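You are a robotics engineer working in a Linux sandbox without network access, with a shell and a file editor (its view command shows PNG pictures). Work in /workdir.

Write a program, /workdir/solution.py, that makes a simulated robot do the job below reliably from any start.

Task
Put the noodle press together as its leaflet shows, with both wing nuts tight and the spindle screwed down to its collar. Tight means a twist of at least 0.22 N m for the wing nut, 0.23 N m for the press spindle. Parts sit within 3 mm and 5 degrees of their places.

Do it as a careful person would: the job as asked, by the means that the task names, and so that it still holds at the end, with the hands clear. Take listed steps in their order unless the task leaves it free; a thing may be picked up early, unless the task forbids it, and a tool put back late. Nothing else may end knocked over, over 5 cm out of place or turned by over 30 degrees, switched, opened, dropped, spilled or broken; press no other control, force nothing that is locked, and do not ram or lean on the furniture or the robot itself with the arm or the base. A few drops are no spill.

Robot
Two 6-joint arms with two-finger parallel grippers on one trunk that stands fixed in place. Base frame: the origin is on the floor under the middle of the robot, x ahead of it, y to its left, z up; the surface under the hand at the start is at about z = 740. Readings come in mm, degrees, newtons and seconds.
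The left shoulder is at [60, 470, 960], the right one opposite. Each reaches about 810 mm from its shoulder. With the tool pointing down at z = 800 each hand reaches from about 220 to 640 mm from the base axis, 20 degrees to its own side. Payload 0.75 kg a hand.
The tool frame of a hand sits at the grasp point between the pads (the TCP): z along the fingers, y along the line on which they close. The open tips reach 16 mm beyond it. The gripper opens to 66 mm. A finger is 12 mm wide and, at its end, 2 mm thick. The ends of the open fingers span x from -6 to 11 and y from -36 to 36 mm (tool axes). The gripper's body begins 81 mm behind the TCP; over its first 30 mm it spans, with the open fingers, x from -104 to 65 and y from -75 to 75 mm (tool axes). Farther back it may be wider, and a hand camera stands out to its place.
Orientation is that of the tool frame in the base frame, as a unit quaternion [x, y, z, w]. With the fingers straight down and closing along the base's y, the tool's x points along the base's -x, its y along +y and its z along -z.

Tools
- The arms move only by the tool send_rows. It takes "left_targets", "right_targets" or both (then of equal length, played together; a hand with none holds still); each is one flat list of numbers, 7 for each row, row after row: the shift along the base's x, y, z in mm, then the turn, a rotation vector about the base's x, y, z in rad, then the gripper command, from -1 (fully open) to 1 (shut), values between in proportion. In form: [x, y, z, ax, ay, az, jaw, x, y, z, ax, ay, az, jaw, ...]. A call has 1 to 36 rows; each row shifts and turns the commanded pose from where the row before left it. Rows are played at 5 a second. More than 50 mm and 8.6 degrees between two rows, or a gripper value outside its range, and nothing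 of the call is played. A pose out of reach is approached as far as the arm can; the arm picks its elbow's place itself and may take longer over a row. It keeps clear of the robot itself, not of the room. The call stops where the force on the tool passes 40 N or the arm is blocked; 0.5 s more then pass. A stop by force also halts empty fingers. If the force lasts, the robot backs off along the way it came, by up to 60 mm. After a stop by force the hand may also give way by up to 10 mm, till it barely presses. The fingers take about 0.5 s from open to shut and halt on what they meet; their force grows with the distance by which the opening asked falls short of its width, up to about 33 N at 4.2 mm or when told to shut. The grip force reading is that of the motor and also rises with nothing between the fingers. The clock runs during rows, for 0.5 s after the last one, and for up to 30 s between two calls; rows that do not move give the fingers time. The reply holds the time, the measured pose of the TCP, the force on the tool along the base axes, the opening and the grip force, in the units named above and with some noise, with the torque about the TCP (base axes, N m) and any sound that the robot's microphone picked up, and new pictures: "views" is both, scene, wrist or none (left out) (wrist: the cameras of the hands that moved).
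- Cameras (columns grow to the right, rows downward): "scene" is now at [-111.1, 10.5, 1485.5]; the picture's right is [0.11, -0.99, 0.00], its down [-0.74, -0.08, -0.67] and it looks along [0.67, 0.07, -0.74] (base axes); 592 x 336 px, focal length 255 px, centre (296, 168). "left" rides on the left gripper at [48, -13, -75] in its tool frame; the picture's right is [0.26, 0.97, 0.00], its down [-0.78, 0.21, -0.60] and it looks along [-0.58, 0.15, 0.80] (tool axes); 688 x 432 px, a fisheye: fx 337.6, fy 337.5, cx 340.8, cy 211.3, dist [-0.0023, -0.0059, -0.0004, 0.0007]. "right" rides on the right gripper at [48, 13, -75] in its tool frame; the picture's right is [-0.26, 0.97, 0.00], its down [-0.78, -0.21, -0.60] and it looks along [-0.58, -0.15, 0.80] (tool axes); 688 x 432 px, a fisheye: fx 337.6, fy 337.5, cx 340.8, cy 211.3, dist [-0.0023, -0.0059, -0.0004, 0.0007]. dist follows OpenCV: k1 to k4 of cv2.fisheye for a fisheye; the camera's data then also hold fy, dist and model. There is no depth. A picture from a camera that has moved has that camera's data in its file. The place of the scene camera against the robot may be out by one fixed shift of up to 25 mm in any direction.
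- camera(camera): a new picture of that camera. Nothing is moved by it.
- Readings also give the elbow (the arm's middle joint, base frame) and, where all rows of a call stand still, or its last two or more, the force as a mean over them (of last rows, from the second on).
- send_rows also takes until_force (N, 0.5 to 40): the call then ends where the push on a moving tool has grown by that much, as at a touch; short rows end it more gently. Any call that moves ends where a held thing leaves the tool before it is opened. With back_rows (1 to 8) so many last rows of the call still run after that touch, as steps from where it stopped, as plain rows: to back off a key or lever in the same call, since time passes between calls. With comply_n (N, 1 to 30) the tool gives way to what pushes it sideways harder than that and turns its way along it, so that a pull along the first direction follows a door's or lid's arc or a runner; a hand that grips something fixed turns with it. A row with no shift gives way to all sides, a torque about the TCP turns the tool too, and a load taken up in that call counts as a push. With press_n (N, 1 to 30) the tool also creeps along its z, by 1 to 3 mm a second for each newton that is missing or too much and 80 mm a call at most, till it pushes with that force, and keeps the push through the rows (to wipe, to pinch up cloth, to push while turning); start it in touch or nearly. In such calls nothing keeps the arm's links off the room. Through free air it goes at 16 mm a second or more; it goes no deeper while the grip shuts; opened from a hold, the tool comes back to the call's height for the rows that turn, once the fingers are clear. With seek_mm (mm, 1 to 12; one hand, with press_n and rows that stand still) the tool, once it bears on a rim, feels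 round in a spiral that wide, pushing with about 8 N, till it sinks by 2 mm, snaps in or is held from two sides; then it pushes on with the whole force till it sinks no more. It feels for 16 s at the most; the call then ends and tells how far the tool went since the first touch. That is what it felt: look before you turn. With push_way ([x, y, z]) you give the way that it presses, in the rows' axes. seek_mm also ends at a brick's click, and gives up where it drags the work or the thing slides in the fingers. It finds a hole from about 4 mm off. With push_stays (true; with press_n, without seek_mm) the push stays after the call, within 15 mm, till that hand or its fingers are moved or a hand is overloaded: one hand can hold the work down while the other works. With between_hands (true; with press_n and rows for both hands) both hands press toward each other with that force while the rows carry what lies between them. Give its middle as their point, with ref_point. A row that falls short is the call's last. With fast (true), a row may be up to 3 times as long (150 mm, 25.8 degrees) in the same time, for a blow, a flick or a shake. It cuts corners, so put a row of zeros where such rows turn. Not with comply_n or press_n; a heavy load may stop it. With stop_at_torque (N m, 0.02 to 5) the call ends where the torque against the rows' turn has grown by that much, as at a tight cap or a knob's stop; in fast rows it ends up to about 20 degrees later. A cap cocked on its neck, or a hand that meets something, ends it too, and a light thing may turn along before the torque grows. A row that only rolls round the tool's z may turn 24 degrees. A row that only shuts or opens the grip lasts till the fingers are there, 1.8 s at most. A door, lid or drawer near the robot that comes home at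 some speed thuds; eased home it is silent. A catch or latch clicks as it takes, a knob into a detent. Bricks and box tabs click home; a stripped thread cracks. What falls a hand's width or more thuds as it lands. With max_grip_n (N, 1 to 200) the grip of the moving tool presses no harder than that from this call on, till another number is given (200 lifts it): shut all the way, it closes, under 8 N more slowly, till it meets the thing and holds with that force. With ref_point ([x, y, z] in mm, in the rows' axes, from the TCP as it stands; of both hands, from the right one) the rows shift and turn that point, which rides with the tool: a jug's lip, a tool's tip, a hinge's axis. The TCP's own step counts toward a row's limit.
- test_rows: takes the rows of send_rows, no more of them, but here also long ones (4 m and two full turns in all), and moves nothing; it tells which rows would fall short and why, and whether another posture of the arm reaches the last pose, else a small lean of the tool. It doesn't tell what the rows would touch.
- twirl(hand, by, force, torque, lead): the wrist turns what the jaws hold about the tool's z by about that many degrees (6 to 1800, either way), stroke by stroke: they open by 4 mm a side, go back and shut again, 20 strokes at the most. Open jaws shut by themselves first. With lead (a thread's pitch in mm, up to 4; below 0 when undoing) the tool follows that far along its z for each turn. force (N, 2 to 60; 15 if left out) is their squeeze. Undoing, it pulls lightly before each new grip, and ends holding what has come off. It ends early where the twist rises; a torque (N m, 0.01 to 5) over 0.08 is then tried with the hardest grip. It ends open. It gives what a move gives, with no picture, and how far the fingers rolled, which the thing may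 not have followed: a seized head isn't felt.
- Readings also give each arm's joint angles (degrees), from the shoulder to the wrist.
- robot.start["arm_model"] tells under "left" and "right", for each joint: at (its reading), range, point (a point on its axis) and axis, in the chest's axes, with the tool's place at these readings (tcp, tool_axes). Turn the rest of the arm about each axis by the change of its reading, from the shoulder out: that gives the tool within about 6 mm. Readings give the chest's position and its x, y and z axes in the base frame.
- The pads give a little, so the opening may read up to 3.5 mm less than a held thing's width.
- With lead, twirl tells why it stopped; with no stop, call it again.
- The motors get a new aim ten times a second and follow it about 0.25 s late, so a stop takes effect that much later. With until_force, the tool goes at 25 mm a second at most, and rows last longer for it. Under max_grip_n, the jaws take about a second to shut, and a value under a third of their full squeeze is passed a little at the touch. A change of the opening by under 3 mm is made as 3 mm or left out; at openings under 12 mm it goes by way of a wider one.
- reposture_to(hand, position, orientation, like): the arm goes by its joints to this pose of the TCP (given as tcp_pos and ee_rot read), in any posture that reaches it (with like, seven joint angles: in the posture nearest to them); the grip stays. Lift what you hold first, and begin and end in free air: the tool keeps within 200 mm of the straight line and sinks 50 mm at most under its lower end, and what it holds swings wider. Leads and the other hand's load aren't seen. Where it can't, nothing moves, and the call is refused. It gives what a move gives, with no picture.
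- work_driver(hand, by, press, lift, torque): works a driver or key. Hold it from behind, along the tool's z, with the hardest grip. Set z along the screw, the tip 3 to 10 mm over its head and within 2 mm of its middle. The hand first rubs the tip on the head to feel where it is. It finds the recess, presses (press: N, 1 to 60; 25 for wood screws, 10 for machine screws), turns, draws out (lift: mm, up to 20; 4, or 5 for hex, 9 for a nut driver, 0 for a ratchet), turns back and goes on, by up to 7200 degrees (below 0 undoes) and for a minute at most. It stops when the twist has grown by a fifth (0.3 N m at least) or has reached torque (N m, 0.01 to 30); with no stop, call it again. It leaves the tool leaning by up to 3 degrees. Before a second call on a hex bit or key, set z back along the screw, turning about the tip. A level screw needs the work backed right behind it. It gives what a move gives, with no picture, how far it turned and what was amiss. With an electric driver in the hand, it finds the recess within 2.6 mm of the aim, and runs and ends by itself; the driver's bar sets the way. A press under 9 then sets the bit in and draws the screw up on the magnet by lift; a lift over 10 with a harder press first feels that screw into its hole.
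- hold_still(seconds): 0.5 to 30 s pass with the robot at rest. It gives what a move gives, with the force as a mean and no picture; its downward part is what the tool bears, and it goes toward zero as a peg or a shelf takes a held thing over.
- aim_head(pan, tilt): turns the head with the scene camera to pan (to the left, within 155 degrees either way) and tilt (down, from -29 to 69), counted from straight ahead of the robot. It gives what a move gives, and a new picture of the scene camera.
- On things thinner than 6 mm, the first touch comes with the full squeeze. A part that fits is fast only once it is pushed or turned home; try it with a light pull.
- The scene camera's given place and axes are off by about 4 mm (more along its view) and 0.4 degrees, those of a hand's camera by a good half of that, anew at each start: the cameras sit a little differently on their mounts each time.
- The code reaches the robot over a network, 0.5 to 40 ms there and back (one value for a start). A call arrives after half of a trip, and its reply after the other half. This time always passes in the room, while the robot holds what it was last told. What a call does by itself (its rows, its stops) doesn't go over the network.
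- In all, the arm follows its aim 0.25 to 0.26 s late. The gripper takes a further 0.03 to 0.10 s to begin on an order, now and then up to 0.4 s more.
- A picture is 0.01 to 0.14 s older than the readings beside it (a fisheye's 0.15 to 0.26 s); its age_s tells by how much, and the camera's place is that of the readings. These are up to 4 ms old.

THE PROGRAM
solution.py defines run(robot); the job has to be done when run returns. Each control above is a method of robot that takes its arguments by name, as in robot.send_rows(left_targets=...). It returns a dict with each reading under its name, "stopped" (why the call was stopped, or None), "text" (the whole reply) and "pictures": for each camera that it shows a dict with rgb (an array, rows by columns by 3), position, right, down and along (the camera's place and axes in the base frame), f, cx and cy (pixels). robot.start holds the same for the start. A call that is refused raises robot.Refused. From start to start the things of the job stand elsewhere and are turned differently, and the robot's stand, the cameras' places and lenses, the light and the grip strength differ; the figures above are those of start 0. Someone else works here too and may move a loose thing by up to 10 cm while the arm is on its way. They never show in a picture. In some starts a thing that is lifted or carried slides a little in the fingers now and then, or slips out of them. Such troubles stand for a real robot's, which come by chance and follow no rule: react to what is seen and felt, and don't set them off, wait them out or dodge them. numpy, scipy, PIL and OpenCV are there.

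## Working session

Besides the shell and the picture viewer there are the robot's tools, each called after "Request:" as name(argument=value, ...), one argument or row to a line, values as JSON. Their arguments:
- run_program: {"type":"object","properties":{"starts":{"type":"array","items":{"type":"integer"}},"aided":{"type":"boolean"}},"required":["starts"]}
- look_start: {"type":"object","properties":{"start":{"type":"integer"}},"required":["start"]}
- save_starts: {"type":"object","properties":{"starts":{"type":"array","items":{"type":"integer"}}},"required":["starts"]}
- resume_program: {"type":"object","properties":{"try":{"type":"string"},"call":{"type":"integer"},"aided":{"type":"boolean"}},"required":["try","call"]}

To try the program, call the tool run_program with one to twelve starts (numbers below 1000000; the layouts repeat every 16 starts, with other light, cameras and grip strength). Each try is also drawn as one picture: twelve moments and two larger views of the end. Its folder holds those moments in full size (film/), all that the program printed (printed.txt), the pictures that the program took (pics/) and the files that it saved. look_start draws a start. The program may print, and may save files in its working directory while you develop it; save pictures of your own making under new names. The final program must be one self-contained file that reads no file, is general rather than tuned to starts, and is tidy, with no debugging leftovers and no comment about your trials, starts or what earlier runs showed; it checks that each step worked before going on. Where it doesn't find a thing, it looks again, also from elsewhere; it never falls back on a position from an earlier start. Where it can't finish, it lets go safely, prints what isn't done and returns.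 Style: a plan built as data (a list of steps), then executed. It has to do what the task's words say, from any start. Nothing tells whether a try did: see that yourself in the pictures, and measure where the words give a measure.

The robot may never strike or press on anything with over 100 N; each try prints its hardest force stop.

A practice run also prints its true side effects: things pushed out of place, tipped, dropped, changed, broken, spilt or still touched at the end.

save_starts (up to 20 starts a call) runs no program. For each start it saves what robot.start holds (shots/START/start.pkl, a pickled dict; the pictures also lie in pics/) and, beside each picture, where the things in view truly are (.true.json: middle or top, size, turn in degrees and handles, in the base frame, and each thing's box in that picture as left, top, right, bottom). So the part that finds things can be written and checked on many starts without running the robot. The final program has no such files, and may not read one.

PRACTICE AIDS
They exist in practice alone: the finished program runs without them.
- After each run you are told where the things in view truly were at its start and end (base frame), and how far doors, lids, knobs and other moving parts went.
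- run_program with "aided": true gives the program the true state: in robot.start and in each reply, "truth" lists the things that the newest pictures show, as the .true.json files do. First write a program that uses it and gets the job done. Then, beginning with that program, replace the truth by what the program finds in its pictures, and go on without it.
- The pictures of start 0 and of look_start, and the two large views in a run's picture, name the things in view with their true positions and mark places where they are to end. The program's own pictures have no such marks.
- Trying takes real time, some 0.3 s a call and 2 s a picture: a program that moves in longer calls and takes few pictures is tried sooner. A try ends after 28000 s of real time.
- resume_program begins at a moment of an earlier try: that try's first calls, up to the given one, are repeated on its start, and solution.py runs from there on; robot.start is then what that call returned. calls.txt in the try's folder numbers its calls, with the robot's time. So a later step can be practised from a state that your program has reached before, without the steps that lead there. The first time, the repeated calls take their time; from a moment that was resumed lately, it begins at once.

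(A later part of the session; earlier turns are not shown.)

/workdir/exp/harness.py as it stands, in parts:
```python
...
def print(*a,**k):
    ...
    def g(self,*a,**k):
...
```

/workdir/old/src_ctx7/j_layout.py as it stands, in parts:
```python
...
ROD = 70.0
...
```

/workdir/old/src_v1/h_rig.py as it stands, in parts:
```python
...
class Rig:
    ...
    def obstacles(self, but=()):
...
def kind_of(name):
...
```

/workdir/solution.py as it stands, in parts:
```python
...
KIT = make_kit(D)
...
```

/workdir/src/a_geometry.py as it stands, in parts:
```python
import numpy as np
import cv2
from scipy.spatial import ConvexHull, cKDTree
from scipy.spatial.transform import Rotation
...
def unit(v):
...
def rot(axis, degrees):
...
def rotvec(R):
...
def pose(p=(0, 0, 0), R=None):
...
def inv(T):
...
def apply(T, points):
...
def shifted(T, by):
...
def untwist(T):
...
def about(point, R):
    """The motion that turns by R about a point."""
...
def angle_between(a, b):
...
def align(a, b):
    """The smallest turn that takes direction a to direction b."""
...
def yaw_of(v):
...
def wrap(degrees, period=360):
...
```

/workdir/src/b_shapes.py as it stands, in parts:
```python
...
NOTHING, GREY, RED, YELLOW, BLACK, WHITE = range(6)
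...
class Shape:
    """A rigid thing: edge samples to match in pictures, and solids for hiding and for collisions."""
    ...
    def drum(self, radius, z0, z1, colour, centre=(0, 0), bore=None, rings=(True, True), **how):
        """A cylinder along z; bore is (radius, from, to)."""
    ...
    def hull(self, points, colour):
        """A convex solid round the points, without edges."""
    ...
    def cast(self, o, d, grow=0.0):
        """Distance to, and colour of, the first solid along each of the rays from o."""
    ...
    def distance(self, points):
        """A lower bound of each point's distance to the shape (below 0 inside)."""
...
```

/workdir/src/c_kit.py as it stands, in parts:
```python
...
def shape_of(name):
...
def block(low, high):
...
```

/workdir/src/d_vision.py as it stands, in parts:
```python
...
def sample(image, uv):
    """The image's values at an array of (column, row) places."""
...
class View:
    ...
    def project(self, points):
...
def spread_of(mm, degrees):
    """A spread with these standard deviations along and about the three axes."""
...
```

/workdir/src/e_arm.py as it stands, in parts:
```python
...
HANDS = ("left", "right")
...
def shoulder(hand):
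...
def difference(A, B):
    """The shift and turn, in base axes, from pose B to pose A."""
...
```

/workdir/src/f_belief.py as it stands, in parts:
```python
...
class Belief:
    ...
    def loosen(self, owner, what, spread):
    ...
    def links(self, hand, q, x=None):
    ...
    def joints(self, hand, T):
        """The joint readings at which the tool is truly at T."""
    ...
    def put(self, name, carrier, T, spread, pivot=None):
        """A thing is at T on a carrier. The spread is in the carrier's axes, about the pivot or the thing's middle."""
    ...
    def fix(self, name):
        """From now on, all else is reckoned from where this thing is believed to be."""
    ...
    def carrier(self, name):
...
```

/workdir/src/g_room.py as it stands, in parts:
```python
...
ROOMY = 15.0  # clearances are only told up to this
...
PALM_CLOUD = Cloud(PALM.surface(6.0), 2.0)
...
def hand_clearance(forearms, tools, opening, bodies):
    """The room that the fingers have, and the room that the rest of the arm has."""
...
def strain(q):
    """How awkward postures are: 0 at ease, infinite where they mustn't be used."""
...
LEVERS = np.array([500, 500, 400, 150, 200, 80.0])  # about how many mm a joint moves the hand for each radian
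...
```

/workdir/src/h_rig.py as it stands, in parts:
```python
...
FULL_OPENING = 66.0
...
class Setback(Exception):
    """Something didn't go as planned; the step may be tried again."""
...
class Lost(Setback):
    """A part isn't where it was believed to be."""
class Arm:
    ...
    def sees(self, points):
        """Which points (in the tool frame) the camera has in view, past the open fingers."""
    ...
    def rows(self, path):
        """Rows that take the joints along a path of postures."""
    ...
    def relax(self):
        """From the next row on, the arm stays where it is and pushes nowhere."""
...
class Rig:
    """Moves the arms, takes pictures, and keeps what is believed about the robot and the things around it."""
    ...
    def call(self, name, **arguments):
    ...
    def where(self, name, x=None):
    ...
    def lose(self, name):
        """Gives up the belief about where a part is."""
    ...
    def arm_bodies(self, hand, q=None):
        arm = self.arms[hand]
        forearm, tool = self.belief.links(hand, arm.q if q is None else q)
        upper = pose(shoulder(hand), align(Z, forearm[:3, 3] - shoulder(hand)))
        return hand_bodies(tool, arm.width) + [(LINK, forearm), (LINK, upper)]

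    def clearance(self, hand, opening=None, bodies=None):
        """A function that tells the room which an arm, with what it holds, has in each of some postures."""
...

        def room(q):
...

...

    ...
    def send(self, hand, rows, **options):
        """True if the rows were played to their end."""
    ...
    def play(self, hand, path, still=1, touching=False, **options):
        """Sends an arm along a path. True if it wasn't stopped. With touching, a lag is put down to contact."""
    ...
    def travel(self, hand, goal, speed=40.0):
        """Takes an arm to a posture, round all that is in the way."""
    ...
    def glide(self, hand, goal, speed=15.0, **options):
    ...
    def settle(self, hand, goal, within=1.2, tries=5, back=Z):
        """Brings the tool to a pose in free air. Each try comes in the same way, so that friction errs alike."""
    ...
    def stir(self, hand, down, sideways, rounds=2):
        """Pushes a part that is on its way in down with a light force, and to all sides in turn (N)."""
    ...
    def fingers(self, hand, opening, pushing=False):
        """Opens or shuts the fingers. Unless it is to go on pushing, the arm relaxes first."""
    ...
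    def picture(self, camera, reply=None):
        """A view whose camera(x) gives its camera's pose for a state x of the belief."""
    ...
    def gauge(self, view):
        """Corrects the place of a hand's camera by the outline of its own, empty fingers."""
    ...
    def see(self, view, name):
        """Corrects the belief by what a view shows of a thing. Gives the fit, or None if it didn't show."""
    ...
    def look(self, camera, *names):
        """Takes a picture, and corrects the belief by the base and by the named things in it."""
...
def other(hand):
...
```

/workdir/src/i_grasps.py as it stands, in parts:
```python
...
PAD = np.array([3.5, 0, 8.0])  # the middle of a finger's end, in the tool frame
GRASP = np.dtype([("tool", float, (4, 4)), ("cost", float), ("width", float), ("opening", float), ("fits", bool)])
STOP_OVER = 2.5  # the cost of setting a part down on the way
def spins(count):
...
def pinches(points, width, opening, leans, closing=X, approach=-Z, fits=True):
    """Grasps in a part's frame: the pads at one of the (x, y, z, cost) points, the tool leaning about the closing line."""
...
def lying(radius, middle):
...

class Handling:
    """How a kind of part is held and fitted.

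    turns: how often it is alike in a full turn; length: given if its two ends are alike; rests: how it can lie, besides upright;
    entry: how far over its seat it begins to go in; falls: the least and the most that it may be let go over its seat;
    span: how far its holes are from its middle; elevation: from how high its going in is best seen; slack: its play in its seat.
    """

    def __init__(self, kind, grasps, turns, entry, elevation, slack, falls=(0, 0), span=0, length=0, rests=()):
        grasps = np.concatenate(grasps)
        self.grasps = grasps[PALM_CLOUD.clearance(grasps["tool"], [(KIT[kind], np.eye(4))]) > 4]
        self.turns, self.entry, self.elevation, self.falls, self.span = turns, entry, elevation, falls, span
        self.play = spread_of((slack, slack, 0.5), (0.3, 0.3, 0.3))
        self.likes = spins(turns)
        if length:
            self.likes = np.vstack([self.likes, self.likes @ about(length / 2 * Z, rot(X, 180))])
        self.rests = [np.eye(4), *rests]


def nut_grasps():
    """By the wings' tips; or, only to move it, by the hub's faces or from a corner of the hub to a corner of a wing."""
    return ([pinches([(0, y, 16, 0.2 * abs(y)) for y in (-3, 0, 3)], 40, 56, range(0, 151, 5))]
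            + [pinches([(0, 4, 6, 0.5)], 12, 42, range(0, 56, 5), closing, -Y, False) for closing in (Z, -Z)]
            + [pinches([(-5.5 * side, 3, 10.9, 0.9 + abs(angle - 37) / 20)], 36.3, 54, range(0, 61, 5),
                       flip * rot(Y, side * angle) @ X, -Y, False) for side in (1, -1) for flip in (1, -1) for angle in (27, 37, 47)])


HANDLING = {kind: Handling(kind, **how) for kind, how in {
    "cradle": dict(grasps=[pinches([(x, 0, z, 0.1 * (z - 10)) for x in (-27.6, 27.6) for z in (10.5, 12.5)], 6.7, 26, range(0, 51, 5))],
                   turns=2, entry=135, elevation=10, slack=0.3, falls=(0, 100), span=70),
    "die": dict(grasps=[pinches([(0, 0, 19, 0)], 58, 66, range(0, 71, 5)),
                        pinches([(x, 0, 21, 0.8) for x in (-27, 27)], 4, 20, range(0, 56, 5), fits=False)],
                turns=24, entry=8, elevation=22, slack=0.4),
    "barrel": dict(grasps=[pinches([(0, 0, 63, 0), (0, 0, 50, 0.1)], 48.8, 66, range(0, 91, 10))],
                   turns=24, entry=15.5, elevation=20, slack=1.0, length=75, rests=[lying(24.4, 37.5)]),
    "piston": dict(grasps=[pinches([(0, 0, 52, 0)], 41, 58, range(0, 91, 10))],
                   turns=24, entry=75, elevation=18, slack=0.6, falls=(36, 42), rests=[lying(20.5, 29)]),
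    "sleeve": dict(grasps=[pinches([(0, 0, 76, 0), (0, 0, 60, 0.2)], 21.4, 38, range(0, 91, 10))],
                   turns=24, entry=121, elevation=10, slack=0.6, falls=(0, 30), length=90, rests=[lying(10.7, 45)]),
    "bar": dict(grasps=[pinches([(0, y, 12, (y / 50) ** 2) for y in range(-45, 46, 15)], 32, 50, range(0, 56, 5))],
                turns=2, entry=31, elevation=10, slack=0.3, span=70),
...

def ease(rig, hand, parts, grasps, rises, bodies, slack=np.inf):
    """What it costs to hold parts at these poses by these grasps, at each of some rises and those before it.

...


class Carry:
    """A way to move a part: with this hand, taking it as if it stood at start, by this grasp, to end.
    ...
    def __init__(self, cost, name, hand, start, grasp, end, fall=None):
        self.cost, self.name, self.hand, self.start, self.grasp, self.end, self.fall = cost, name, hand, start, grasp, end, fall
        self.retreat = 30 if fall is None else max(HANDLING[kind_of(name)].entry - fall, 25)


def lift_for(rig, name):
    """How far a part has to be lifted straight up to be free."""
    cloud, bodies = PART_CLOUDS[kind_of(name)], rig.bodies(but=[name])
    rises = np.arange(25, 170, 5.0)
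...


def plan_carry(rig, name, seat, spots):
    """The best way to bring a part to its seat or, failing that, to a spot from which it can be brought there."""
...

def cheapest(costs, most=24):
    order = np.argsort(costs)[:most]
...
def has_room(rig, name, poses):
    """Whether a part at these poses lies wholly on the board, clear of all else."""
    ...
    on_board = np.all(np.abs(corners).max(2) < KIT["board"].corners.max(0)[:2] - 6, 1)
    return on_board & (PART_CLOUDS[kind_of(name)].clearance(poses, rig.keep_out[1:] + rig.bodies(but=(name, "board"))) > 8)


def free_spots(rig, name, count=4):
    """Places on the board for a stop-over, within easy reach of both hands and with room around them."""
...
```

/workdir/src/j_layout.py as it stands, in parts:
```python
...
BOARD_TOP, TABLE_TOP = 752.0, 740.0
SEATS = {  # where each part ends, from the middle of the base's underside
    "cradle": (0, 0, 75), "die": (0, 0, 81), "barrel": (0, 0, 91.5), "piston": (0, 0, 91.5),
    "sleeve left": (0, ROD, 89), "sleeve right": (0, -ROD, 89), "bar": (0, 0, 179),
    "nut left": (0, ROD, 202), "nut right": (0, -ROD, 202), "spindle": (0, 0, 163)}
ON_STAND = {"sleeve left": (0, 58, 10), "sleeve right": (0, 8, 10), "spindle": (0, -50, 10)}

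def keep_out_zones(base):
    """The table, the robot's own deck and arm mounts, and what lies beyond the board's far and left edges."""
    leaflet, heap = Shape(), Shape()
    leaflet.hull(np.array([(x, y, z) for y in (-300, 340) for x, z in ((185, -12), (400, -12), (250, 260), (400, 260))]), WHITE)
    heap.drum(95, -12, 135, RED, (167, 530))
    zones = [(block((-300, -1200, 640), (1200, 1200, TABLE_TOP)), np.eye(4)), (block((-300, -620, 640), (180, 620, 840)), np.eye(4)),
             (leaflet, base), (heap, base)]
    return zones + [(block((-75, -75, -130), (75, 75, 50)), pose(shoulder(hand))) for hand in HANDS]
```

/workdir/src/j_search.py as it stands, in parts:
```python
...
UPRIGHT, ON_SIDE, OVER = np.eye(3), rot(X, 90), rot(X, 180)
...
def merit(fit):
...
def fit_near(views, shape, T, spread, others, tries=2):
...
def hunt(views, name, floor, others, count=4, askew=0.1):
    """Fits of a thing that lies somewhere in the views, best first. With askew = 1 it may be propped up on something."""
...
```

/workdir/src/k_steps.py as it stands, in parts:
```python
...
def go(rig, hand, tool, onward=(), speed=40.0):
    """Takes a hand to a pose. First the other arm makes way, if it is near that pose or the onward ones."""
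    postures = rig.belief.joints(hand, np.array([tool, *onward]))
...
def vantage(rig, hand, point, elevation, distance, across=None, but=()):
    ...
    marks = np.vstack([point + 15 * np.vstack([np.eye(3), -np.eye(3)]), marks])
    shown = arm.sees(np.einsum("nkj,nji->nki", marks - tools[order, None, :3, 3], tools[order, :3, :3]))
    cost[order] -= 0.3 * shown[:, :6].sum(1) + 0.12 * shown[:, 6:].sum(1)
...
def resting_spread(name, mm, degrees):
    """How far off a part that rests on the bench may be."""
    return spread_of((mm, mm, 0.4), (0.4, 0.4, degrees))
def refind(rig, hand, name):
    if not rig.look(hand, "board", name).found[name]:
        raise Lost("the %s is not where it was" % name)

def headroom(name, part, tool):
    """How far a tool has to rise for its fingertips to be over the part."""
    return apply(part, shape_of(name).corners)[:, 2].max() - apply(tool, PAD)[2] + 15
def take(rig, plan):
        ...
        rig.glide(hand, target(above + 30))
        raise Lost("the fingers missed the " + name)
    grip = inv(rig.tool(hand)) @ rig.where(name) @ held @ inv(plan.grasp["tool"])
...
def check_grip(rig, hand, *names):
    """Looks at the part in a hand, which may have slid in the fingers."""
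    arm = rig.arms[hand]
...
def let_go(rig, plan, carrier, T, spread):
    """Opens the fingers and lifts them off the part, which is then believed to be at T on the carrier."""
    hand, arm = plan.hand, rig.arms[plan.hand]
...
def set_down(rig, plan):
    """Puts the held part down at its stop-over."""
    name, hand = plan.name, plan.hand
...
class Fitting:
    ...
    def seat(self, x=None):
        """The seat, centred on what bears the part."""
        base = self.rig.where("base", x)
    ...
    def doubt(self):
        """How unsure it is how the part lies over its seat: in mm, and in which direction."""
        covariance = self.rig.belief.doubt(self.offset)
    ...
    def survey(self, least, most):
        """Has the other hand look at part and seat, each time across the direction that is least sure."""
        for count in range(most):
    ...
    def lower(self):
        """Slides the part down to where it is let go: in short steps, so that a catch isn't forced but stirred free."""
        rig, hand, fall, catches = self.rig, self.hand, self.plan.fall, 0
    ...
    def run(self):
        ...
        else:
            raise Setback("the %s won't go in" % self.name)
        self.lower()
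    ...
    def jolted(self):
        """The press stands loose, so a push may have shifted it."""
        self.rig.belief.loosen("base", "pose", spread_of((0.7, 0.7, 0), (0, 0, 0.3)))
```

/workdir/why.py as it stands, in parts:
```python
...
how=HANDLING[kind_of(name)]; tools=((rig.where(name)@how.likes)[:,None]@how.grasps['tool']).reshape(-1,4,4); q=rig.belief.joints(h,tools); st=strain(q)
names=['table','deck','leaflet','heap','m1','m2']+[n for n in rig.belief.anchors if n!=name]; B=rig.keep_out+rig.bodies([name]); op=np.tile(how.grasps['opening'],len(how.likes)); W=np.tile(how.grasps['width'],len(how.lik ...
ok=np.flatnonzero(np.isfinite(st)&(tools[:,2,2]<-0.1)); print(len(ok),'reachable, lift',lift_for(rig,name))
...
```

```bash
cd /workdir && python3 - <<'EOF'
s=open('src/i_grasps.py').read()
old=s[s.index('class Handling:'):s.index('def ease(')]
new='''class Handling:
    """How a kind of part is held and fitted.

    turns: how often it is alike in a full turn; length: given if its two ends are alike; rests: how it can lie, besides upright;
    sink: how much lower than the grasp the fingertips feel for what it lies on; entry: how far over its seat it begins to go in;
    falls: the least and the most that it may be let go over its seat; span: how far its holes are from its middle;
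    elevations: from how high it is best seen going in, and once it is in; slack: its play in its seat.
    """

    def __init__(self, kind, grasps, turns, entry, elevations, slack, falls=(0, 0), span=0, length=0, rests=(), sink=0):
        grasps = np.concatenate(grasps)
        self.grasps = grasps[PALM_CLOUD.clearance(grasps["tool"], [(KIT[kind], np.eye(4))]) > 4]
        self.turns, self.entry, self.elevations, self.falls, self.span, self.sink = turns, entry, elevations, falls, span, sink
        self.play = spread_of((slack, slack, 0.5), (0.3, 0.3, 0.3))
        self.likes = spins(turns)
        if length:
            self.likes = np.vstack([self.likes, self.likes @ about(length / 2 * Z, rot(X, 180))])
        self.rests = [np.eye(4), *rests]


def nut_grasps():
    """By the wings' tips, askew if it lies on one of them. Only to move it: by the hub's faces, or from the hub to a wing."""
    return ([pinches([(0, y, 16, 0.1 * abs(y) + abs(skew) / 40) for y in (-6, -2, 2, 6)], 39, 52, range(0, 151, 5 + abs(skew) // 5),
                     rot(Z, skew) @ X) for skew in (-20, -10, 0, 10, 20)]
            + [pinches([(0, 4, 6, 1.2)], 12, 42, range(0, 56, 5), closing, -Y, False) for closing in (Z, -Z)]
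            + [pinches([(-5.5 * side, 3, 10.9, 1.6 + abs(angle - 37) / 20)], 36.3, 54, range(0, 61, 5),
                       flip * rot(Y, side * angle) @ X, -Y, False) for side in (1, -1) for flip in (1, -1) for angle in (27, 37, 47)])


HANDLING = {kind: Handling(kind, **how) for kind, how in {
    "cradle": dict(grasps=[pinches([(x, 0, z, 0.1 * (z - 10)) for x in (-27.6, 27.6) for z in (10.5, 12.5)], 6.7, 26, range(0, 51, 5))],
                   turns=2, entry=135, elevations=(10, 30), slack=0.3, falls=(0, 100), span=ROD),
    "die": dict(grasps=[pinches([(0, 0, 19, 0)], 58, 66, range(0, 71, 5)),
                        pinches([(x, 0, 21, 0.8) for x in (-27, 27)], 4, 20, range(0, 56, 5), fits=False)],
                turns=24, entry=8, elevations=(22, 30), slack=0.4),
    "barrel": dict(grasps=[pinches([(0, 0, 63, 0), (0, 0, 50, 0.1)], 48.8, 66, range(0, 91, 10))],
                   turns=24, entry=15.5, elevations=(20, 30), slack=1.0, length=75, rests=[lying(24.4, 37.5)]),
    "piston": dict(grasps=[pinches([(0, 0, 52, 0)], 41, 58, range(0, 91, 10)),
                           pinches([(0, 0, z, 0.3) for z in (8, 29)], 41, 58, range(60, 181, 10), fits=False)],
                   turns=24, entry=75, elevations=(18, 58), slack=0.6, falls=(36, 42), rests=[lying(20.5, 29)]),
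    "sleeve": dict(grasps=[pinches([(0, 0, 76, 0), (0, 0, 60, 0.2)], 21.4, 38, range(0, 91, 10))],
                   turns=24, entry=121, elevations=(10, 30), slack=0.6, falls=(0, 30), length=90, rests=[lying(10.7, 45)]),
    "bar": dict(grasps=[pinches([(0, y, 12, (y / 50) ** 2) for y in range(-45, 46, 15)], 32, 50, range(0, 56, 5))],
                turns=2, entry=31, elevations=(10, 25), slack=0.3, span=ROD),
    "nut": dict(grasps=nut_grasps(), turns=2, entry=8, elevations=(12, 20), slack=0.3, falls=(0, 2), rests=[lying(9, 11)], sink=7),
    "spindle": dict(grasps=[pinches([(0, y, 73, abs(y) / 50) for y in (-15, 0, 15)], 16, 34, range(0, 56, 5))],
                    turns=2, entry=32, elevations=(25, 20), slack=0.3, falls=(0, 10)),
}.items()}


def handling(name):
    return HANDLING[kind_of(name)]


'''
s=s.replace(old,new)
old=s[s.index('def plan_carry('):s.index('def cheapest(')]
new='''def taking_costs(rig, name, bodies):
    """For each hand, what it costs to take a part, as if it lay in each of its like poses, by each grasp."""
    how, rises = handling(name), np.linspace(max(lift_for(rig, name), 55), 0, 4)
    return {hand: ease(rig, hand, rig.where(name) @ how.likes, how.grasps, rises, bodies)[-1] + how.grasps["cost"] for hand in HANDS}


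def putting_costs(rig, hand, name, grasps, bodies):
    """The heights at which a part may be let go, the ways round in which it fits, and the costs: falls x ends x grasps."""
    how = handling(name)
    ends = seat_of(rig, name) @ spins(2 if how.span else 24)
    falls = np.unique(np.linspace(*how.falls, 1 + int(np.ceil(np.ptp(how.falls) / 10))))[::-1]
    costs = ease(rig, hand, ends, grasps, np.r_[np.arange(how.entry + 20, falls[0] + 5, -25), falls], bodies, 10)[-len(falls):]
    return falls, ends, costs + (falls - falls[-1])[:, None, None] / 50 + np.where(grasps["fits"], 0, np.inf)


def plan_carry(rig, name, later=None):
    """The best way to bring a part to its seat or, failing that, to a spot from which it can be brought there.

    If its turn only comes later, when these bodies are about, then it is always brought to such a spot.
    """
    how, bodies = handling(name), rig.keep_out + rig.bodies([name])
    grasps, starts, taking = how.grasps, rig.where(name) @ how.likes, taking_costs(rig, name, bodies)
    plans, onward_costs = [], {}
    for hand in HANDS:
        falls, ends, putting = putting_costs(rig, hand, name, grasps, later or bodies)
        onward_costs[hand] = putting.min((0, 1)) + grasps["cost"]
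        cost = taking[hand].min(0) + putting + (np.inf if later else 0)
        f, e, k = np.unravel_index(cost.argmin(), cost.shape)
        plans.append(Carry(cost[f, e, k], name, hand, starts[taking[hand][:, k].argmin()], grasps[k], ends[e], falls[f]))
    takes = {hand: cheapest(taking[hand].min(0)) for hand in HANDS}
    puts = {hand: cheapest(onward_costs[hand], 100) for hand in HANDS}
    for rests in stop_overs(rig, name):
        if min(plan.cost for plan in plans) < STOP_OVER + 1.5 or not any(map(len, takes.values())):
            break

        def there(hand, chosen, around):
            alike = (rests[:, None] @ how.likes).reshape(-1, 4, 4)
            return ease(rig, hand, alike, grasps[chosen], (50, 0), around)[-1].reshape(len(rests), len(how.likes), -1)

        onward = np.min([(there(hand, puts[hand], later or bodies) + onward_costs[hand][puts[hand]]).min((1, 2), initial=np.inf)
                         for hand in HANDS], 0)
        for hand in filter(lambda hand: len(takes[hand]), HANDS):
            cost = there(hand, takes[hand], bodies) + taking[hand].min(0)[takes[hand]] + onward[:, None, None] + STOP_OVER
            r, s, k = np.unravel_index(cost.argmin(), cost.shape)
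            best = takes[hand][k]
            plans.append(Carry(cost[r, s, k], name, hand, starts[taking[hand][:, best].argmin()], grasps[best], rests[r] @ how.likes[s]))
    plan = min(plans, key=lambda plan: plan.cost)
    if not np.isfinite(plan.cost):
        raise Setback("there is no way to take the " + name)
    return plan


'''
s=s.replace(old,new)
s=s.replace("max(HANDLING[kind_of(name)].entry - fall, 25)","max(handling(name).entry - fall, 25)")
old=s[s.index('def free_spots('):]
new='''def stop_overs(rig, name, count=4):
    """Sets of poses in which a part can rest on the board, within easy reach of both hands and with room around it."""
    how = handling(name)
    grid = apply(rig.where("board"), [(x, y, 0) for x in range(-135, 136, 15) for y in range(-340, 341, 20)])
    grid = grid[np.any([has_room(rig, name, np.array([pose(p) @ spin for p in grid])) for spin in spins(4)[:2]], 0)]
    bodies = rig.keep_out[1:] + rig.bodies([name, "board"])
    room = np.min([shape.distance(apply(inv(T), grid + lift * Z)) for shape, T in bodies for lift in (5, 15)], 0)
    far = np.max([np.linalg.norm(grid - shoulder(hand), axis=1) for hand in HANDS], 0)
    score = np.minimum(room, 70) - 0.3 * np.maximum(far - 580, 0)
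    for _ in range(count if len(grid) else 0):
        spot = grid[score.argmax()]
        score = score - 1000 * (np.linalg.norm(grid - spot, axis=1) < 80)
        for rest in how.rests:
            poses = pose(spot) @ spins(1 if how.turns > 2 and rest is how.rests[0] else 24) @ rest
            if has_room(rig, name, poses).any():
                yield poses[has_room(rig, name, poses)]
'''
s=s.replace(old,new)
s=s.replace("rig.bodies(but=[name])","rig.bodies([name])").replace('rig.bodies(but=(name, "board"))','rig.bodies([name, "board"])')
open('src/i_grasps.py','w').write(s)

s=open('src/j_layout.py').read()
s=s.replace('''

def keep_out_zones(''','''FLOORS = (  # what loose parts may lie on: a thing, the corners of a level patch in its frame, and that patch's height
    ("board", (-240, -500), (185, 540), TABLE_TOP), ("board", (-170, -370), (170, 370), BOARD_TOP),
    ("stand", (-35, -75), (35, 75), BOARD_TOP + 10), ("base", (-60, -105), (60, 105), BOARD_TOP + 18.4))
OVERLOOKS = (  # two sets of points on the board, over which the hands see all of the bench
    ((0, 400, 0), (0, 210, 0), (-90, 20, 0), (-20, -330, 0), (70, -110, 0)),
    ((70, 430, 0), (-110, 330, 0), (90, 110, 0), (-120, -170, 0), (50, -400, 0)))


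def seat_of(rig, name):
    return rig.where("base") @ pose(SEATS[name])


def floor_of(rig, near=None, reach=0):
    """A function that gives the height of what a part may lie on at some points, or nan where it isn't looked for."""
    patches = [(inv(rig.where(name)), *patch) for name, *patch in FLOORS if name in rig.belief.anchors]

    def floor(points):
        heights = np.full(len(points), np.nan)
        for frame, low, high, height in patches:
            local = apply(frame, points)[:, :2]
            heights[np.all((local > low) & (local < high), 1)] = height
        return heights if near is None else np.where(np.linalg.norm((points - near)[:, :2], axis=1) < reach, heights, np.nan)

    return floor


def keep_out_zones(''')
s=s.replace('''    leaflet, heap = Shape(), Shape()
    leaflet.hull(np.array([(x, y, z) for y in (-300, 340) for x, z in ((185, -12), (400, -12), (250, 260), (400, 260))]), WHITE)
    heap.drum(95, -12, 135, RED, (167, 530))
''','''    leaflet = Shape().hull(np.array([(x, y, z) for y in (-300, 340) for x, z in ((185, -12), (400, -12), (250, 260), (400, 260))]), WHITE)
    heap = Shape().drum(95, -12, 135, RED, (167, 530))
''').replace("def keep_out_zones(base)","def keep_out_zones(board)").replace("(leaflet, base), (heap, base)","(leaflet, board), (heap, board)")
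open('src/j_layout.py','w').write(s)

s=open('src/j_search.py').read()
s+='''

def grounded(shape, T, supports):
    """A fitted pose, levelled if it nearly is, and let down (or up) onto what is just under it."""
    for axis in T[:3, :3].T:
        if np.hypot(*axis[:2]) * shape.radius < 2.5:
            T = about(apply(T, shape.centre), align(axis, np.sign(axis[2]) * Z)) @ T
            break
    points = apply(T, shape.samples[shape.samples[:, 7] == 0, :3] if shape.solids[0][0] == "drum" else shape.corners)
    for rise in np.arange(-6, 8, 0.25):
        if min(body.distance(apply(inv(P), points + rise * Z)).min() for body, P in supports) > 0:
            return shifted(T, rise * Z) if rise > -6 else T
    return T


def seat_up(views, T):
    """Of a piston's pose and the same one end over end, that which has its grey seat where the views show it."""
    def seat_shown(T):
        circle, score = spins(12)[:, :3, 0], 0.0
        for view in views:
            facing = unit(view.pose[:3, 3] - apply(T, 58 * Z)) @ T[:3, 2]
            inner, outer = (sample(view.rgb, view.project(apply(T, 58 * Z + radius * circle))[None]).mean() for radius in (3, 15))
            score += max(facing - 0.15, 0) * (np.log(outer / inner) - 0.2)
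        return score

    return max((T, T @ about(29 * Z, OVER)), key=seat_shown)
'''
open('src/j_search.py','w').write(s)
EOF
cat > src/k_look.py <<'EOF'


# ------------------------------------------------------- looking with a hand
def rest_posture(hand):
    return np.radians([-10 if hand == "left" else 10, -25, 115, 0, 80, 0])


def park(rig, hand):
    if np.linalg.norm((rig.arms[hand].q - rest_posture(hand)) * LEVERS) > 60:
        rig.travel(hand, rest_posture(hand))


def call_nearer_hand(rig, point):
    """The hand that is nearer to a point; the other one gets out of the way."""
    hand = min(HANDS, key=lambda hand: np.linalg.norm(point - shoulder(hand)))
    park(rig, other(hand))
    return hand


def go(rig, hand, tool, onward=(), speed=40.0):
    """Takes a hand to a pose. First the other arm makes way, if it is near that pose or the onward ones."""
    postures = rig.belief.joints(hand, np.array([tool, *onward]))
    if rig.clearance(hand, bodies=rig.arm_bodies(other(hand)))(postures).min() < ROOMY:
        park(rig, other(hand))
    try:
        rig.travel(hand, postures[0], speed)
    except Blocked:
        park(rig, other(hand))
        rig.travel(hand, postures[0], speed)


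def vantage(rig, hand, point, elevation, distance, across=None, but=(), reach=15, avoid=()):
    """A posture in which a hand's camera has a free view of all within reach of a point, and of as much of the base as it can.

    If it can be, the view is across a given direction. The hand keeps clear of the bodies to avoid.
    """
    arm = rig.arms[hand]
    grid = np.meshgrid(np.arange(0, 360, 20), np.minimum(elevation + np.array([-10, 0, 12, 25]), 88),
                       distance * np.array([1, 1.25, 1.6, 2.1]), [18, 36, 54], np.arange(0, 360, 30))
    azimuth, up, far, aim, roll = (g.ravel() for g in grid)
    R = Rotation.from_euler("ZYZ", np.c_[azimuth, -90 - up, roll], degrees=True).as_matrix()
    eyes = point - far[:, None] * R[:, :, 2]
    tools = np.tile(np.eye(4), (len(R), 1, 1))
    tools[:, :3, :3] = R @ turns(1, np.radians(aim))
    tools[:, :3, 3] = eyes - tools[:, :3, :3] @ arm.mounts[0][:3, 3]
    q = rig.belief.joints(hand, tools)
    cost = strain(q) + 2 * np.log(far / distance) + ((up - elevation) / 25) ** 2 + np.linalg.norm((q - arm.q) * LEVERS, axis=1) / 1500
    if across is not None:
        cost += 2.5 * (unit(R[:, :2, 2]) @ unit(across[:2])) ** 2
    order = np.argsort(cost)[:min(2000, np.isfinite(cost).sum())]
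    order = order[rig.clearance(hand, FULL_OPENING, rig.obstacles(hand) + list(avoid))(q[order]) > ROOMY - 1]
    if not len(order):
        raise Setback("there is no place to look from")
    for shape, T in rig.arm_bodies(other(hand)) + rig.keep_out + rig.bodies(["base", "board", *but]):
        for offset in 8 * spins(4)[:, :3, 0]:
            depth = shape.cast(apply(inv(T), point + offset), unit(eyes[order] - point) @ T[:3, :3], 2.0)[0]
            cost[order] += 0.6 * (depth < far[order])
    ring = spins(8)[:, :3, 0]
    around = point + np.vstack([reach * ring, 0.5 * reach * ring[::2], 15 * Z, -15 * Z])
    marks = apply(rig.where("base"), [(x, y, 18) for x in (-60, 60) for y in (-105, 0, 105)] + [(0, y, z) for y in (-ROD, ROD) for z in (70, 200)])
    shown = arm.sees(np.einsum("nkj,nji->nki", np.vstack([around, marks]) - tools[order, None, :3, 3], tools[order, :3, :3]))
    cost[order] -= 0.25 * shown[:, :len(around)].sum(1) + 0.12 * shown[:, len(around):].sum(1)
    return q[order[cost[order].argmin()]]


def look_from(rig, hand, posture, *names):
    rig.arms[hand].opening = FULL_OPENING
    rig.travel(hand, posture)
    return rig.look(hand, *names)


def views_of(rig, name, point, elevation, distance, avoid=()):
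    """Views of a place where a part may be, each from across the one before."""
    hand, across = call_nearer_hand(rig, point), None
    while True:
        view = look_from(rig, hand, vantage(rig, hand, point, elevation, distance, across, [name], shape_of(name).radius, avoid), "board")
        across = point - view.pose[:3, 3]
        yield view


def overlook(rig, points):
    """Views from high over some points, and the scene camera's."""
    views, across = [], None
    for point in points:
        hand = call_nearer_hand(rig, point)
        views.append(look_from(rig, hand, vantage(rig, hand, point, 78, 320, across, reach=140), "board"))
    park(rig, hand)
    return views + [rig.look("scene", "board")]


# -------------------------------------------------------- finding the parts
def look_at_base(rig, hand):
    """Corrects the belief about an arm and the base by each other."""
    point = apply(rig.where("base"), 40 * Z)
    park(rig, other(hand))
    for elevation in (60, 40, 80):
        if look_from(rig, hand, vantage(rig, hand, point, elevation, 330, reach=120), "board").found["base"]:
            return
    raise Setback("the %s hand doesn't see the base" % hand)


def find_press(rig):
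    """Finds the base, which stands in the middle of the board, and calibrates all cameras on it."""
    rig.keep_out = [(block((180, -600, 640), (1200, 600, BOARD_TOP + 205)), np.eye(4))]
    for hand in HANDS:
        park(rig, hand)
        rig.gauge(rig.picture(hand, rig.robot.start if rig.reply is rig.robot.start else None))
    for pan in (0, 25, -25):
        view = rig.picture("scene", rig.call("aim_head", pan=pan, tilt=48))
        fits = hunt([view], "base", lambda p: np.where(np.all(np.abs(p[:, :2] - (480, 0)) < (270, 450), 1), BOARD_TOP, np.nan), [])
        if fits and fits[0].share > 0.42:
            break
    else:
        raise Setback("the base of the press doesn't show")
    middle = pose((*fits[0].pose[:2, 3], BOARD_TOP), rot(Z, wrap(yaw_of(fits[0].pose[:3, 0]), 180)))
    rig.belief.put("board", None, middle, spread_of((25, 25, 0), (0, 0, 1.5)))
    rig.belief.put("base", "board", np.eye(4), spread_of((1, 1, 0), (0, 0, 0.2)))
    rig.see(view, "base")
    rig.keep_out = keep_out_zones(rig.where("board"))
    for hand in HANDS:
        look_at_base(rig, hand)
    rig.belief.fix("board")
    rig.keep_out = keep_out_zones(rig.where("board"))


def lay(rig, name, T):
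    """A loose thing was seen at T."""
    rig.belief.put(name, None, grounded(shape_of(name), T, rig.keep_out[:1] + rig.bodies([name])), spread_of((1, 1, 0.5), (0.5, 0.5, 1)))


def examine(rig, name, point):
    """Looks closely at a place, from two sides. True if the part lies there; the belief then has it."""
    shape = shape_of(name)
    near = Shape().drum(130, TABLE_TOP, point[2] + min(shape.radius, 45), BLACK, point[:2]), np.eye(4)  # it may have been moved
    views = list(islice(views_of(rig, name, point, 60, 120 + 1.4 * shape.radius, [near]), 2))
    others, loose = rig.bodies([name, "board"]), spread_of(3, min(8, 250 / shape.radius))
    fits = [fit_near(views, shape, rig.where(name), loose, others)] if name in rig.belief.anchors else []
    if not fits or fits[0].share < 0.55:
        fits += hunt(views, name, floor_of(rig, point, 80), others, askew=1)
    best = max(fits, key=merit, default=None)
    if best is None or best.share < sure_share(name) or merit(best) < 10:
        return False
    lay(rig, name, seat_up(views, best.pose) if name == "piston" else best.pose)
    return True


def sure_share(name):
    """Things with many inner edges show fewer of them."""
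    return 0.33 if kind_of(name) in ("nut", "stand", "spindle", "sleeve") else 0.43


def locate(rig, name, views=None):
    """Finds a loose part: where it was, or else at the likeliest places in ever wider looks."""
    if name in rig.belief.anchors:
        if examine(rig, name, rig.middle(name)):
            return
        rig.lose(name)
    rounds = [apply(rig.where("board"), points) for points in OVERLOOKS]
    if name in rig.last_seen:
        rounds.insert(0, [np.r_[rig.last_seen[name][:2], BOARD_TOP] + side * Y for side in (50, -50)])
    tried = []
    for points in rounds:
        fits = hunt(views or overlook(rig, points), name, floor_of(rig), rig.bodies(["board"]), askew=0.5)
        views, most = None, len(tried) + 2
        for point in (apply(fit.pose, shape_of(name).centre) for fit in fits):
            if len(tried) < most and all(np.linalg.norm(point - earlier) > 30 for earlier in tried):
                tried.append(point)
                if examine(rig, name, point):
                    return
    raise Setback("the %s is nowhere to be seen" % name)


def survey(rig):
    """Finds all parts."""
    views, unsure = overlook(rig, apply(rig.where("board"), OVERLOOKS[0])), []
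    for name in ("stand", "bar", "cradle", "die", "barrel", "piston", "nut left", "nut right"):
        rig.belief.anchors.pop(name, None)
        fits = hunt(views, name, floor_of(rig), rig.bodies(["board"]), askew=0.3)
        if fits and fits[0].share > sure_share(name):
            lay(rig, name, fits[0].pose)
        elif name == "stand":
            locate(rig, name, views)
        else:
            unsure.append(name)
        if name == "stand":
            for part, place in ON_STAND.items():
                rig.belief.put(part, None, rig.where(name) @ pose(place, rot(Z, 90)), spread_of((2, 2, 0.5), (0.5, 0.5, 5)))
    for name in unsure:
        locate(rig, name, views)
    nuts = sorted((rig.where(name) for name in ("nut left", "nut right")), key=lambda T: -T[1, 3])
    for name, T in zip(("nut left", "nut right"), nuts):
        rig.belief.put(name, None, T, spread_of(1, 1))
EOF
git -C /workdir status >/dev/null 2>&1; rm src/k_steps.py
cat > src/k_move.py <<'EOF'


# ---------------------------------------------------- taking and setting down
def resting_spread(mm, degrees):
    """How far off a part that rests on the bench may be."""
    return spread_of((mm, mm, 0.4), (0.4, 0.4, degrees))


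def headroom(name, part, tool):
    """How far a tool has to rise for its fingertips to be over the part."""
    return apply(part, shape_of(name).corners)[:, 2].max() - apply(tool, PAD)[2] + 15


def rise_by(rig, hand, height):
    rig.arms[hand].relax()
    return rig.glide(hand, shifted(rig.tool(hand), height * Z), 10.0)


def take(rig, plan):
    """Grips a part as planned, and lifts it."""
    name, hand, arm, sink = plan.name, plan.hand, rig.arms[plan.hand], handling(plan.name).sink
    held = inv(rig.where(name)) @ plan.start @ plan.grasp["tool"]

    def target(rise):
        return shifted(rig.where(name) @ held, rise * Z)

    def refind():
        return rig.look(hand, "board", name).found[name]

    above, lift = headroom(name, rig.where(name), target(0)), lift_for(rig, name)
    arm.opening = plan.grasp["opening"]
    go(rig, hand, target(above + 30), [target(0)])
    rig.belief.loosen(name, "pose", resting_spread(3, 4))
    seen = refind()
    rig.glide(hand, target(above + 2))
    if not (refind() or seen):
        raise Lost("the %s is not where it was" % name)
    rig.settle(hand, target(above - 3), 1.5, 4)
    rig.glide(hand, target(1 + sink / 3), 6.0, touching=True)
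    if np.linalg.norm(difference(rig.tool(hand), target(1 + sink / 3))[:3] * [1, 1, 0.5]) > 2:
        rig.glide(hand, target(8), 6.0)
        rig.settle(hand, target(1 + sink / 3), 1.0, 2)
    if sink:
        rig.glide(hand, target(-sink), 3.0, touching=True)
    rig.fingers(hand, 0, pushing=bool(sink))
    if not -5 < arm.width - plan.grasp["width"] < 5 or arm.width < 1:
        rig.fingers(hand, plan.grasp["opening"])
        rise_by(rig, hand, above + 20)
        raise Lost("the fingers missed the " + name)
    grip = inv(rig.tool(hand)) @ rig.where(name) @ held @ inv(plan.grasp["tool"])
    off = untwist(pose(-PAD) @ grip @ plan.grasp["tool"] @ pose(PAD)) * [1, 0, 1, 0, 1, 0]
    arm.held, arm.held_width = name, arm.width
    rig.belief.put(name, hand, pose(PAD) @ twist(off) @ pose(-PAD) @ inv(plan.grasp["tool"]),
                   spread_of((1.5, 0.4, 1.5), (4, 4, 4) if sink else (2, 4, 2)), PAD)
    rise_by(rig, hand, lift + 5)


def check_grip(rig, hand, *names):
    """Looks at the part in a hand, which may have slid in the fingers."""
    name = rig.arms[hand].held
    rig.belief.loosen(name, "pose", spread_of((1, 0.1, 1), (0.5, 2, 0.5)))
    view = rig.look(hand, name, *names)
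    if not view.found[name]:
        rig.belief.loosen(name, "pose", spread_of((6, 1, 6), (4, 14, 4)))
        if not rig.see(view, name):
            raise Setback("the %s has slid in the fingers" % name)


def grasp_of(rig, hand):
    """The grasp that a hand really has, as an array of one."""
    width = rig.arms[hand].width
    return np.array([(inv(rig.grip(hand)), 0, width, min(width + 14, FULL_OPENING), True)], GRASP)


def let_go(rig, plan, carrier, T, spread):
    """Opens the fingers and lifts them off the part, which is then believed to be at T on the carrier."""
    hand, arm = plan.hand, rig.arms[plan.hand]
    above = headroom(plan.name, rig.where(plan.name), rig.tool(hand))
    arm.held = None
    rig.belief.put(plan.name, carrier, T, spread)
    rig.fingers(hand, min(plan.grasp["width"] + 12, plan.grasp["opening"]))
    rise_by(rig, hand, max(above, plan.retreat) + 10)


def set_down(rig, plan, checked=True):
    """Puts the held part down at its stop-over."""
    name, hand = plan.name, plan.hand
    tool = plan.end @ plan.grasp["tool"]
    go(rig, hand, shifted(tool, 40 * Z), [tool], 30.0)
    if checked:
        check_grip(rig, hand, "board")
    level = plan.end @ inv(rig.grip(hand))
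    if np.isfinite(strain(rig.belief.joints(hand, level))) and angle_between(level[:3, 2], tool[:3, 2]) < 15:
        tool = level
    tool = shifted(tool, (BOARD_TOP - apply(tool @ rig.grip(hand), shape_of(name).corners)[:, 2].min()) * Z)
    rig.glide(hand, shifted(tool, 10 * Z), 10.0, touching=True)
    rig.glide(hand, shifted(tool, -3 * Z), 3.0, touching=True)
    let_go(rig, plan, None, plan.end, resting_spread(4, 8))


def put_away(rig, hand):
    """Puts down what a hand holds, wherever that is easiest."""
    name, grasp, plans = rig.arms[hand].held, grasp_of(rig, hand), []
    for rests in stop_overs(rig, name):
        ends = (rests[:, None] @ handling(name).likes).reshape(-1, 4, 4)
        costs = ease(rig, hand, ends + pose(6 * Z) - np.eye(4), grasp, (40, 0), rig.keep_out + rig.bodies([name]))[-1, :, 0]
        plans.append(Carry(costs.min(), name, hand, None, grasp[0], ends[costs.argmin()]))
    plans = [plan for plan in plans if np.isfinite(plan.cost)]
    if not plans:
        raise Setback("there is no place to put the %s down" % name)
    set_down(rig, min(plans, key=lambda plan: plan.cost), checked=False)


# -------------------------------------------------------------------- fitting
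LEDGE = 194.0  # where the rods widen, under their threads
SUPPORTS = {"die": "cradle", "barrel": "die", "piston": "barrel", "spindle": "bar"}


def jolted(rig, mm=0.7):
    """The press stands loose, so a push may have shifted it."""
    rig.belief.loosen("base", "pose", spread_of((mm, mm, 0), (0, 0, 0.45 * mm)))


class Fitting:
    """Brings a held part to its seat, while the other hand looks on."""

    def __init__(self, rig, plan):
        self.rig, self.plan, self.name, self.hand = rig, plan, plan.name, plan.hand
        self.how = handling(plan.name)
        self.support = SUPPORTS.get(kind_of(plan.name), "base")
        self.seen = [self.name] + [self.support] * (self.support != "base")
        self.end = inv(rig.where("base")) @ plan.end
        self.onlooker = other(plan.hand)

    def seat(self, x=None):
        """The seat, centred on what bears the part."""
        base = self.rig.where("base", x)
        off = apply(inv(base) @ self.rig.where(self.support, x), shape_of(self.support).centre) * [1, 1, 0]
        return base @ shifted(self.end, off)

    def target(self, rise):
        return shifted(self.seat(), rise * Z) @ inv(self.rig.grip(self.hand))

    def offset(self, x=None):
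        return inv(self.seat(x)) @ self.rig.where(self.name, x)

    def rise(self):
        return self.offset()[2, 3]

    def doubt(self):
        """How unsure it is how the part lies over its seat: in mm, and in which direction."""
        covariance = self.rig.belief.doubt(self.offset)
        sizes, axes = np.linalg.eigh(covariance[:2, :2] + np.diag([covariance[5, 5] * self.how.span ** 2, 0]))
        return np.sqrt(sizes[1]), self.rig.where(self.name)[:3, :2] @ axes[:, 1]

    def hover(self):
        """Holds the part over its seat. If it has slid far in the fingers, the way in is planned anew."""
        rig, hand, plan = self.rig, self.hand, self.plan
        go(rig, hand, self.target(self.how.entry + 18), [self.target(plan.fall)], 30.0)
        check_grip(rig, hand, *self.seen[1:])
        slid = untwist(rig.grip(hand) @ plan.grasp["tool"])
        if np.linalg.norm(slid[:3]) > 9 or np.degrees(np.linalg.norm(slid[3:])) > 12:
            plan.grasp = grasp_of(rig, hand)[0]
            falls, ends, costs = putting_costs(rig, hand, self.name, plan.grasp[None], rig.keep_out + rig.bodies([self.name]))
            if not np.isfinite(costs.min()):
                raise Setback("the %s can't be fitted as it is held now" % self.name)
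            f, e, _ = np.unravel_index(costs.argmin(), costs.shape)
            plan.fall, self.end = falls[f], inv(rig.where("base")) @ ends[e]
            self.hover()

    def survey(self):
        """Has the other hand look at part and seat, each time across the direction that is least sure."""
        rig = self.rig
        way = rig.belief.joints(self.hand, np.array([self.target(rise) for rise in np.linspace(self.plan.fall, self.how.entry + 35, 5)]))
        avoid = [body for q in way for body in rig.arm_bodies(self.hand, q)]
        for count in range(3):
            size, direction = self.doubt()
            if count and size < 0.5:
                break
            point = self.seat()[:3, 3] + (self.how.entry + 6) * Z
            posture = vantage(rig, self.onlooker, point, self.how.elevations[0], 130 + self.how.span / 2, direction, self.seen, avoid=avoid)
            look_from(rig, self.onlooker, posture, *self.seen)

    def line_up(self):
        for _ in range(3):
            self.rig.settle(self.hand, self.target(self.how.entry + 5), 0.8, 4)
            self.rig.look(self.onlooker, *self.seen)
            off = self.offset()
            if np.hypot(*off[:2, 3]) + abs(rotvec(off)[2]) * self.how.span < 1.1:
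                break

    def watch(self):
        """Looks at the part after a push, which may have moved it in the fingers."""
        self.rig.belief.loosen(self.name, "pose", spread_of((0.7, 0.1, 0.7), (0.5, 2, 0.5)))
        jolted(self.rig, 0.4)
        self.rig.look(self.onlooker, *self.seen)

    def enter(self, feeling):
        """Tries to start the part into its seat, straight or by feeling round for it. True if it went in, at both ends."""
        rig, hand, how = self.rig, self.hand, self.how
        if feeling:
            rig.send(hand, rig.arms[hand].rows([rig.arms[hand].aim] * 2), press_n=2, seek_mm=4, push_way=[0, 0, -1])
        else:
            rig.glide(hand, self.target(how.entry - (7 if how.span else 10)), 3.0, touching=True)
        self.watch()
        return self.rise() + how.span * abs(self.offset()[2, 1]) < how.entry - (2 if how.span else 4)

    def lower(self):
        """Slides the part down to where it is let go: in short steps, so that a catch isn't forced but stirred free."""
        rig, hand, fall, catches = self.rig, self.hand, self.plan.fall, 0
        ledge = LEDGE - self.end[2, 3] if self.support == "base" else -np.inf
        enough = fall + (6 if fall else 2.5)
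        while self.rise() > enough and catches < 8:
            near_ledge = -8 < self.rise() - ledge < 10
            rise = max(self.rise() - (6 if near_ledge else 18), fall - 3, ledge - 4 if self.rise() > ledge + 2 else -np.inf)
            if not rig.glide(hand, self.target(rise), 5.0, touching=True):
                break
            if self.rise() > max(rise + (2.5 if near_ledge or rise < 0 else 6), enough):
                catches += 1
                if self.how.span or catches % 3 == 0:
                    self.watch()
                    rig.glide(hand, self.target(self.rise()), 3.0, touching=True)
                rig.stir(hand, 3, min(1 + catches, 4))

    def run(self):
        rig = self.rig
        for attempt in range(6):
            self.hover()
            self.survey()
            self.line_up()
            if self.enter(feeling=attempt % 3 == 2):
                break
            rig.glide(self.hand, self.target(self.how.entry + 18), 8.0)
        else:
            raise Setback("the %s won't go in" % self.name)
        self.lower()
        jolted(rig)
        let_go(rig, self.plan, "base", inv(rig.where("base")) @ self.seat(), self.how.play)


def seen_in_seat(rig, name):
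    """Looks along the way into a part's seat. Gives its pose from the seat; the belief has it there, or not at all."""
    how, shape, views = handling(name), shape_of(name), []
    point = apply(seat_of(rig, name), shape.centre) + (25 if name == "piston" else 0) * Z
    way_in = Shape().drum(25 + how.span, 0, how.entry + shape.corners[:, 2].max(), BLACK), seat_of(rig, name)
    turned = [np.eye(4)] if how.turns > 2 or how.span else spins(12)[:6]
    spread = spread_of((0.8, 0.8, 7), (2, 2, 0.5 if len(turned) == 1 else 10))
    for view in islice(views_of(rig, name, point, how.elevations[1], 130 + shape.radius, [way_in]), 2):
        views.append(view)
        seat, others = seat_of(rig, name), rig.bodies([name])
        best = max((fit_near(views, shape, shifted(seat @ spin, rise * Z), spread, others)
                    for rise in np.arange(0, how.entry + 10, 20) for spin in turned), key=merit)
        offset = inv(seat) @ best.pose
        if best.share > 0.33 and merit(best) > 5 and is_down(offset):
            level = pose(offset[:3, 3] * [0, 0, len(turned) > 1], rot(Z, yaw_of(offset[:3, 0])))
            rig.belief.put(name, "base", pose(SEATS[name]) @ level, how.play)
            return offset
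    if best.share > sure_share(name) and merit(best) > 10:
        rig.belief.put(name, None, best.pose, spread_of(1, 1))
        return offset
    rig.lose(name)
    return None


def is_down(offset):
    return offset is not None and offset[2, 3] < 4.5 and angle_between(offset[:3, 2], Z) < 6


def carry(rig, plan):
    take(rig, plan)
    if plan.fall is None:
        set_down(rig, plan)
    else:
        Fitting(rig, plan).run()


def fit(rig, name):
    """Brings a part to its seat, by way of stop-overs if need be, and sees that it sits there."""
    for _ in range(5):
        over_seat = np.linalg.norm((rig.middle(name) - seat_of(rig, name)[:3, 3])[:2]) < 30 and rig.middle(name)[2] > BOARD_TOP + 70
        if over_seat and is_down(seen_in_seat(rig, name)):
            return
        locate(rig, name)
        carry(rig, plan_carry(rig, name))
    raise Setback("the %s doesn't sit" % name)


def fetch_early(rig):
    """Moves those parts to a free spot that the hands couldn't take well once the press has grown."""
    order = list(SEATS)
    for count, name in enumerate(order):
        if count and name not in ON_STAND:
            later = rig.keep_out + rig.bodies(order[:count + 1]) + [(shape_of(part), seat_of(rig, part)) for part in order[:count]]
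            if easiest(rig, name, later) > easiest(rig, name, rig.keep_out + rig.bodies([name])) + STOP_OVER + 1:
                locate(rig, name)
                carry(rig, plan_carry(rig, name, later))


def easiest(rig, name, bodies):
    return min(costs.min() for costs in taking_costs(rig, name, bodies).values())
EOF
cat > src/l_wrench.py <<'EOF'


# ------------------------------------------------------------------- screwing
class Wrench:
    """Screws a wing nut or the spindle down: the two fingers are the pins of a wrench, which the tool's roll turns.

    That also works with the tool leaning, as it must at the far end of the arm's reach.
    """
    # grip: the height on the part at which the pins bear; depth: how far their tips reach past it; pins: their opening;
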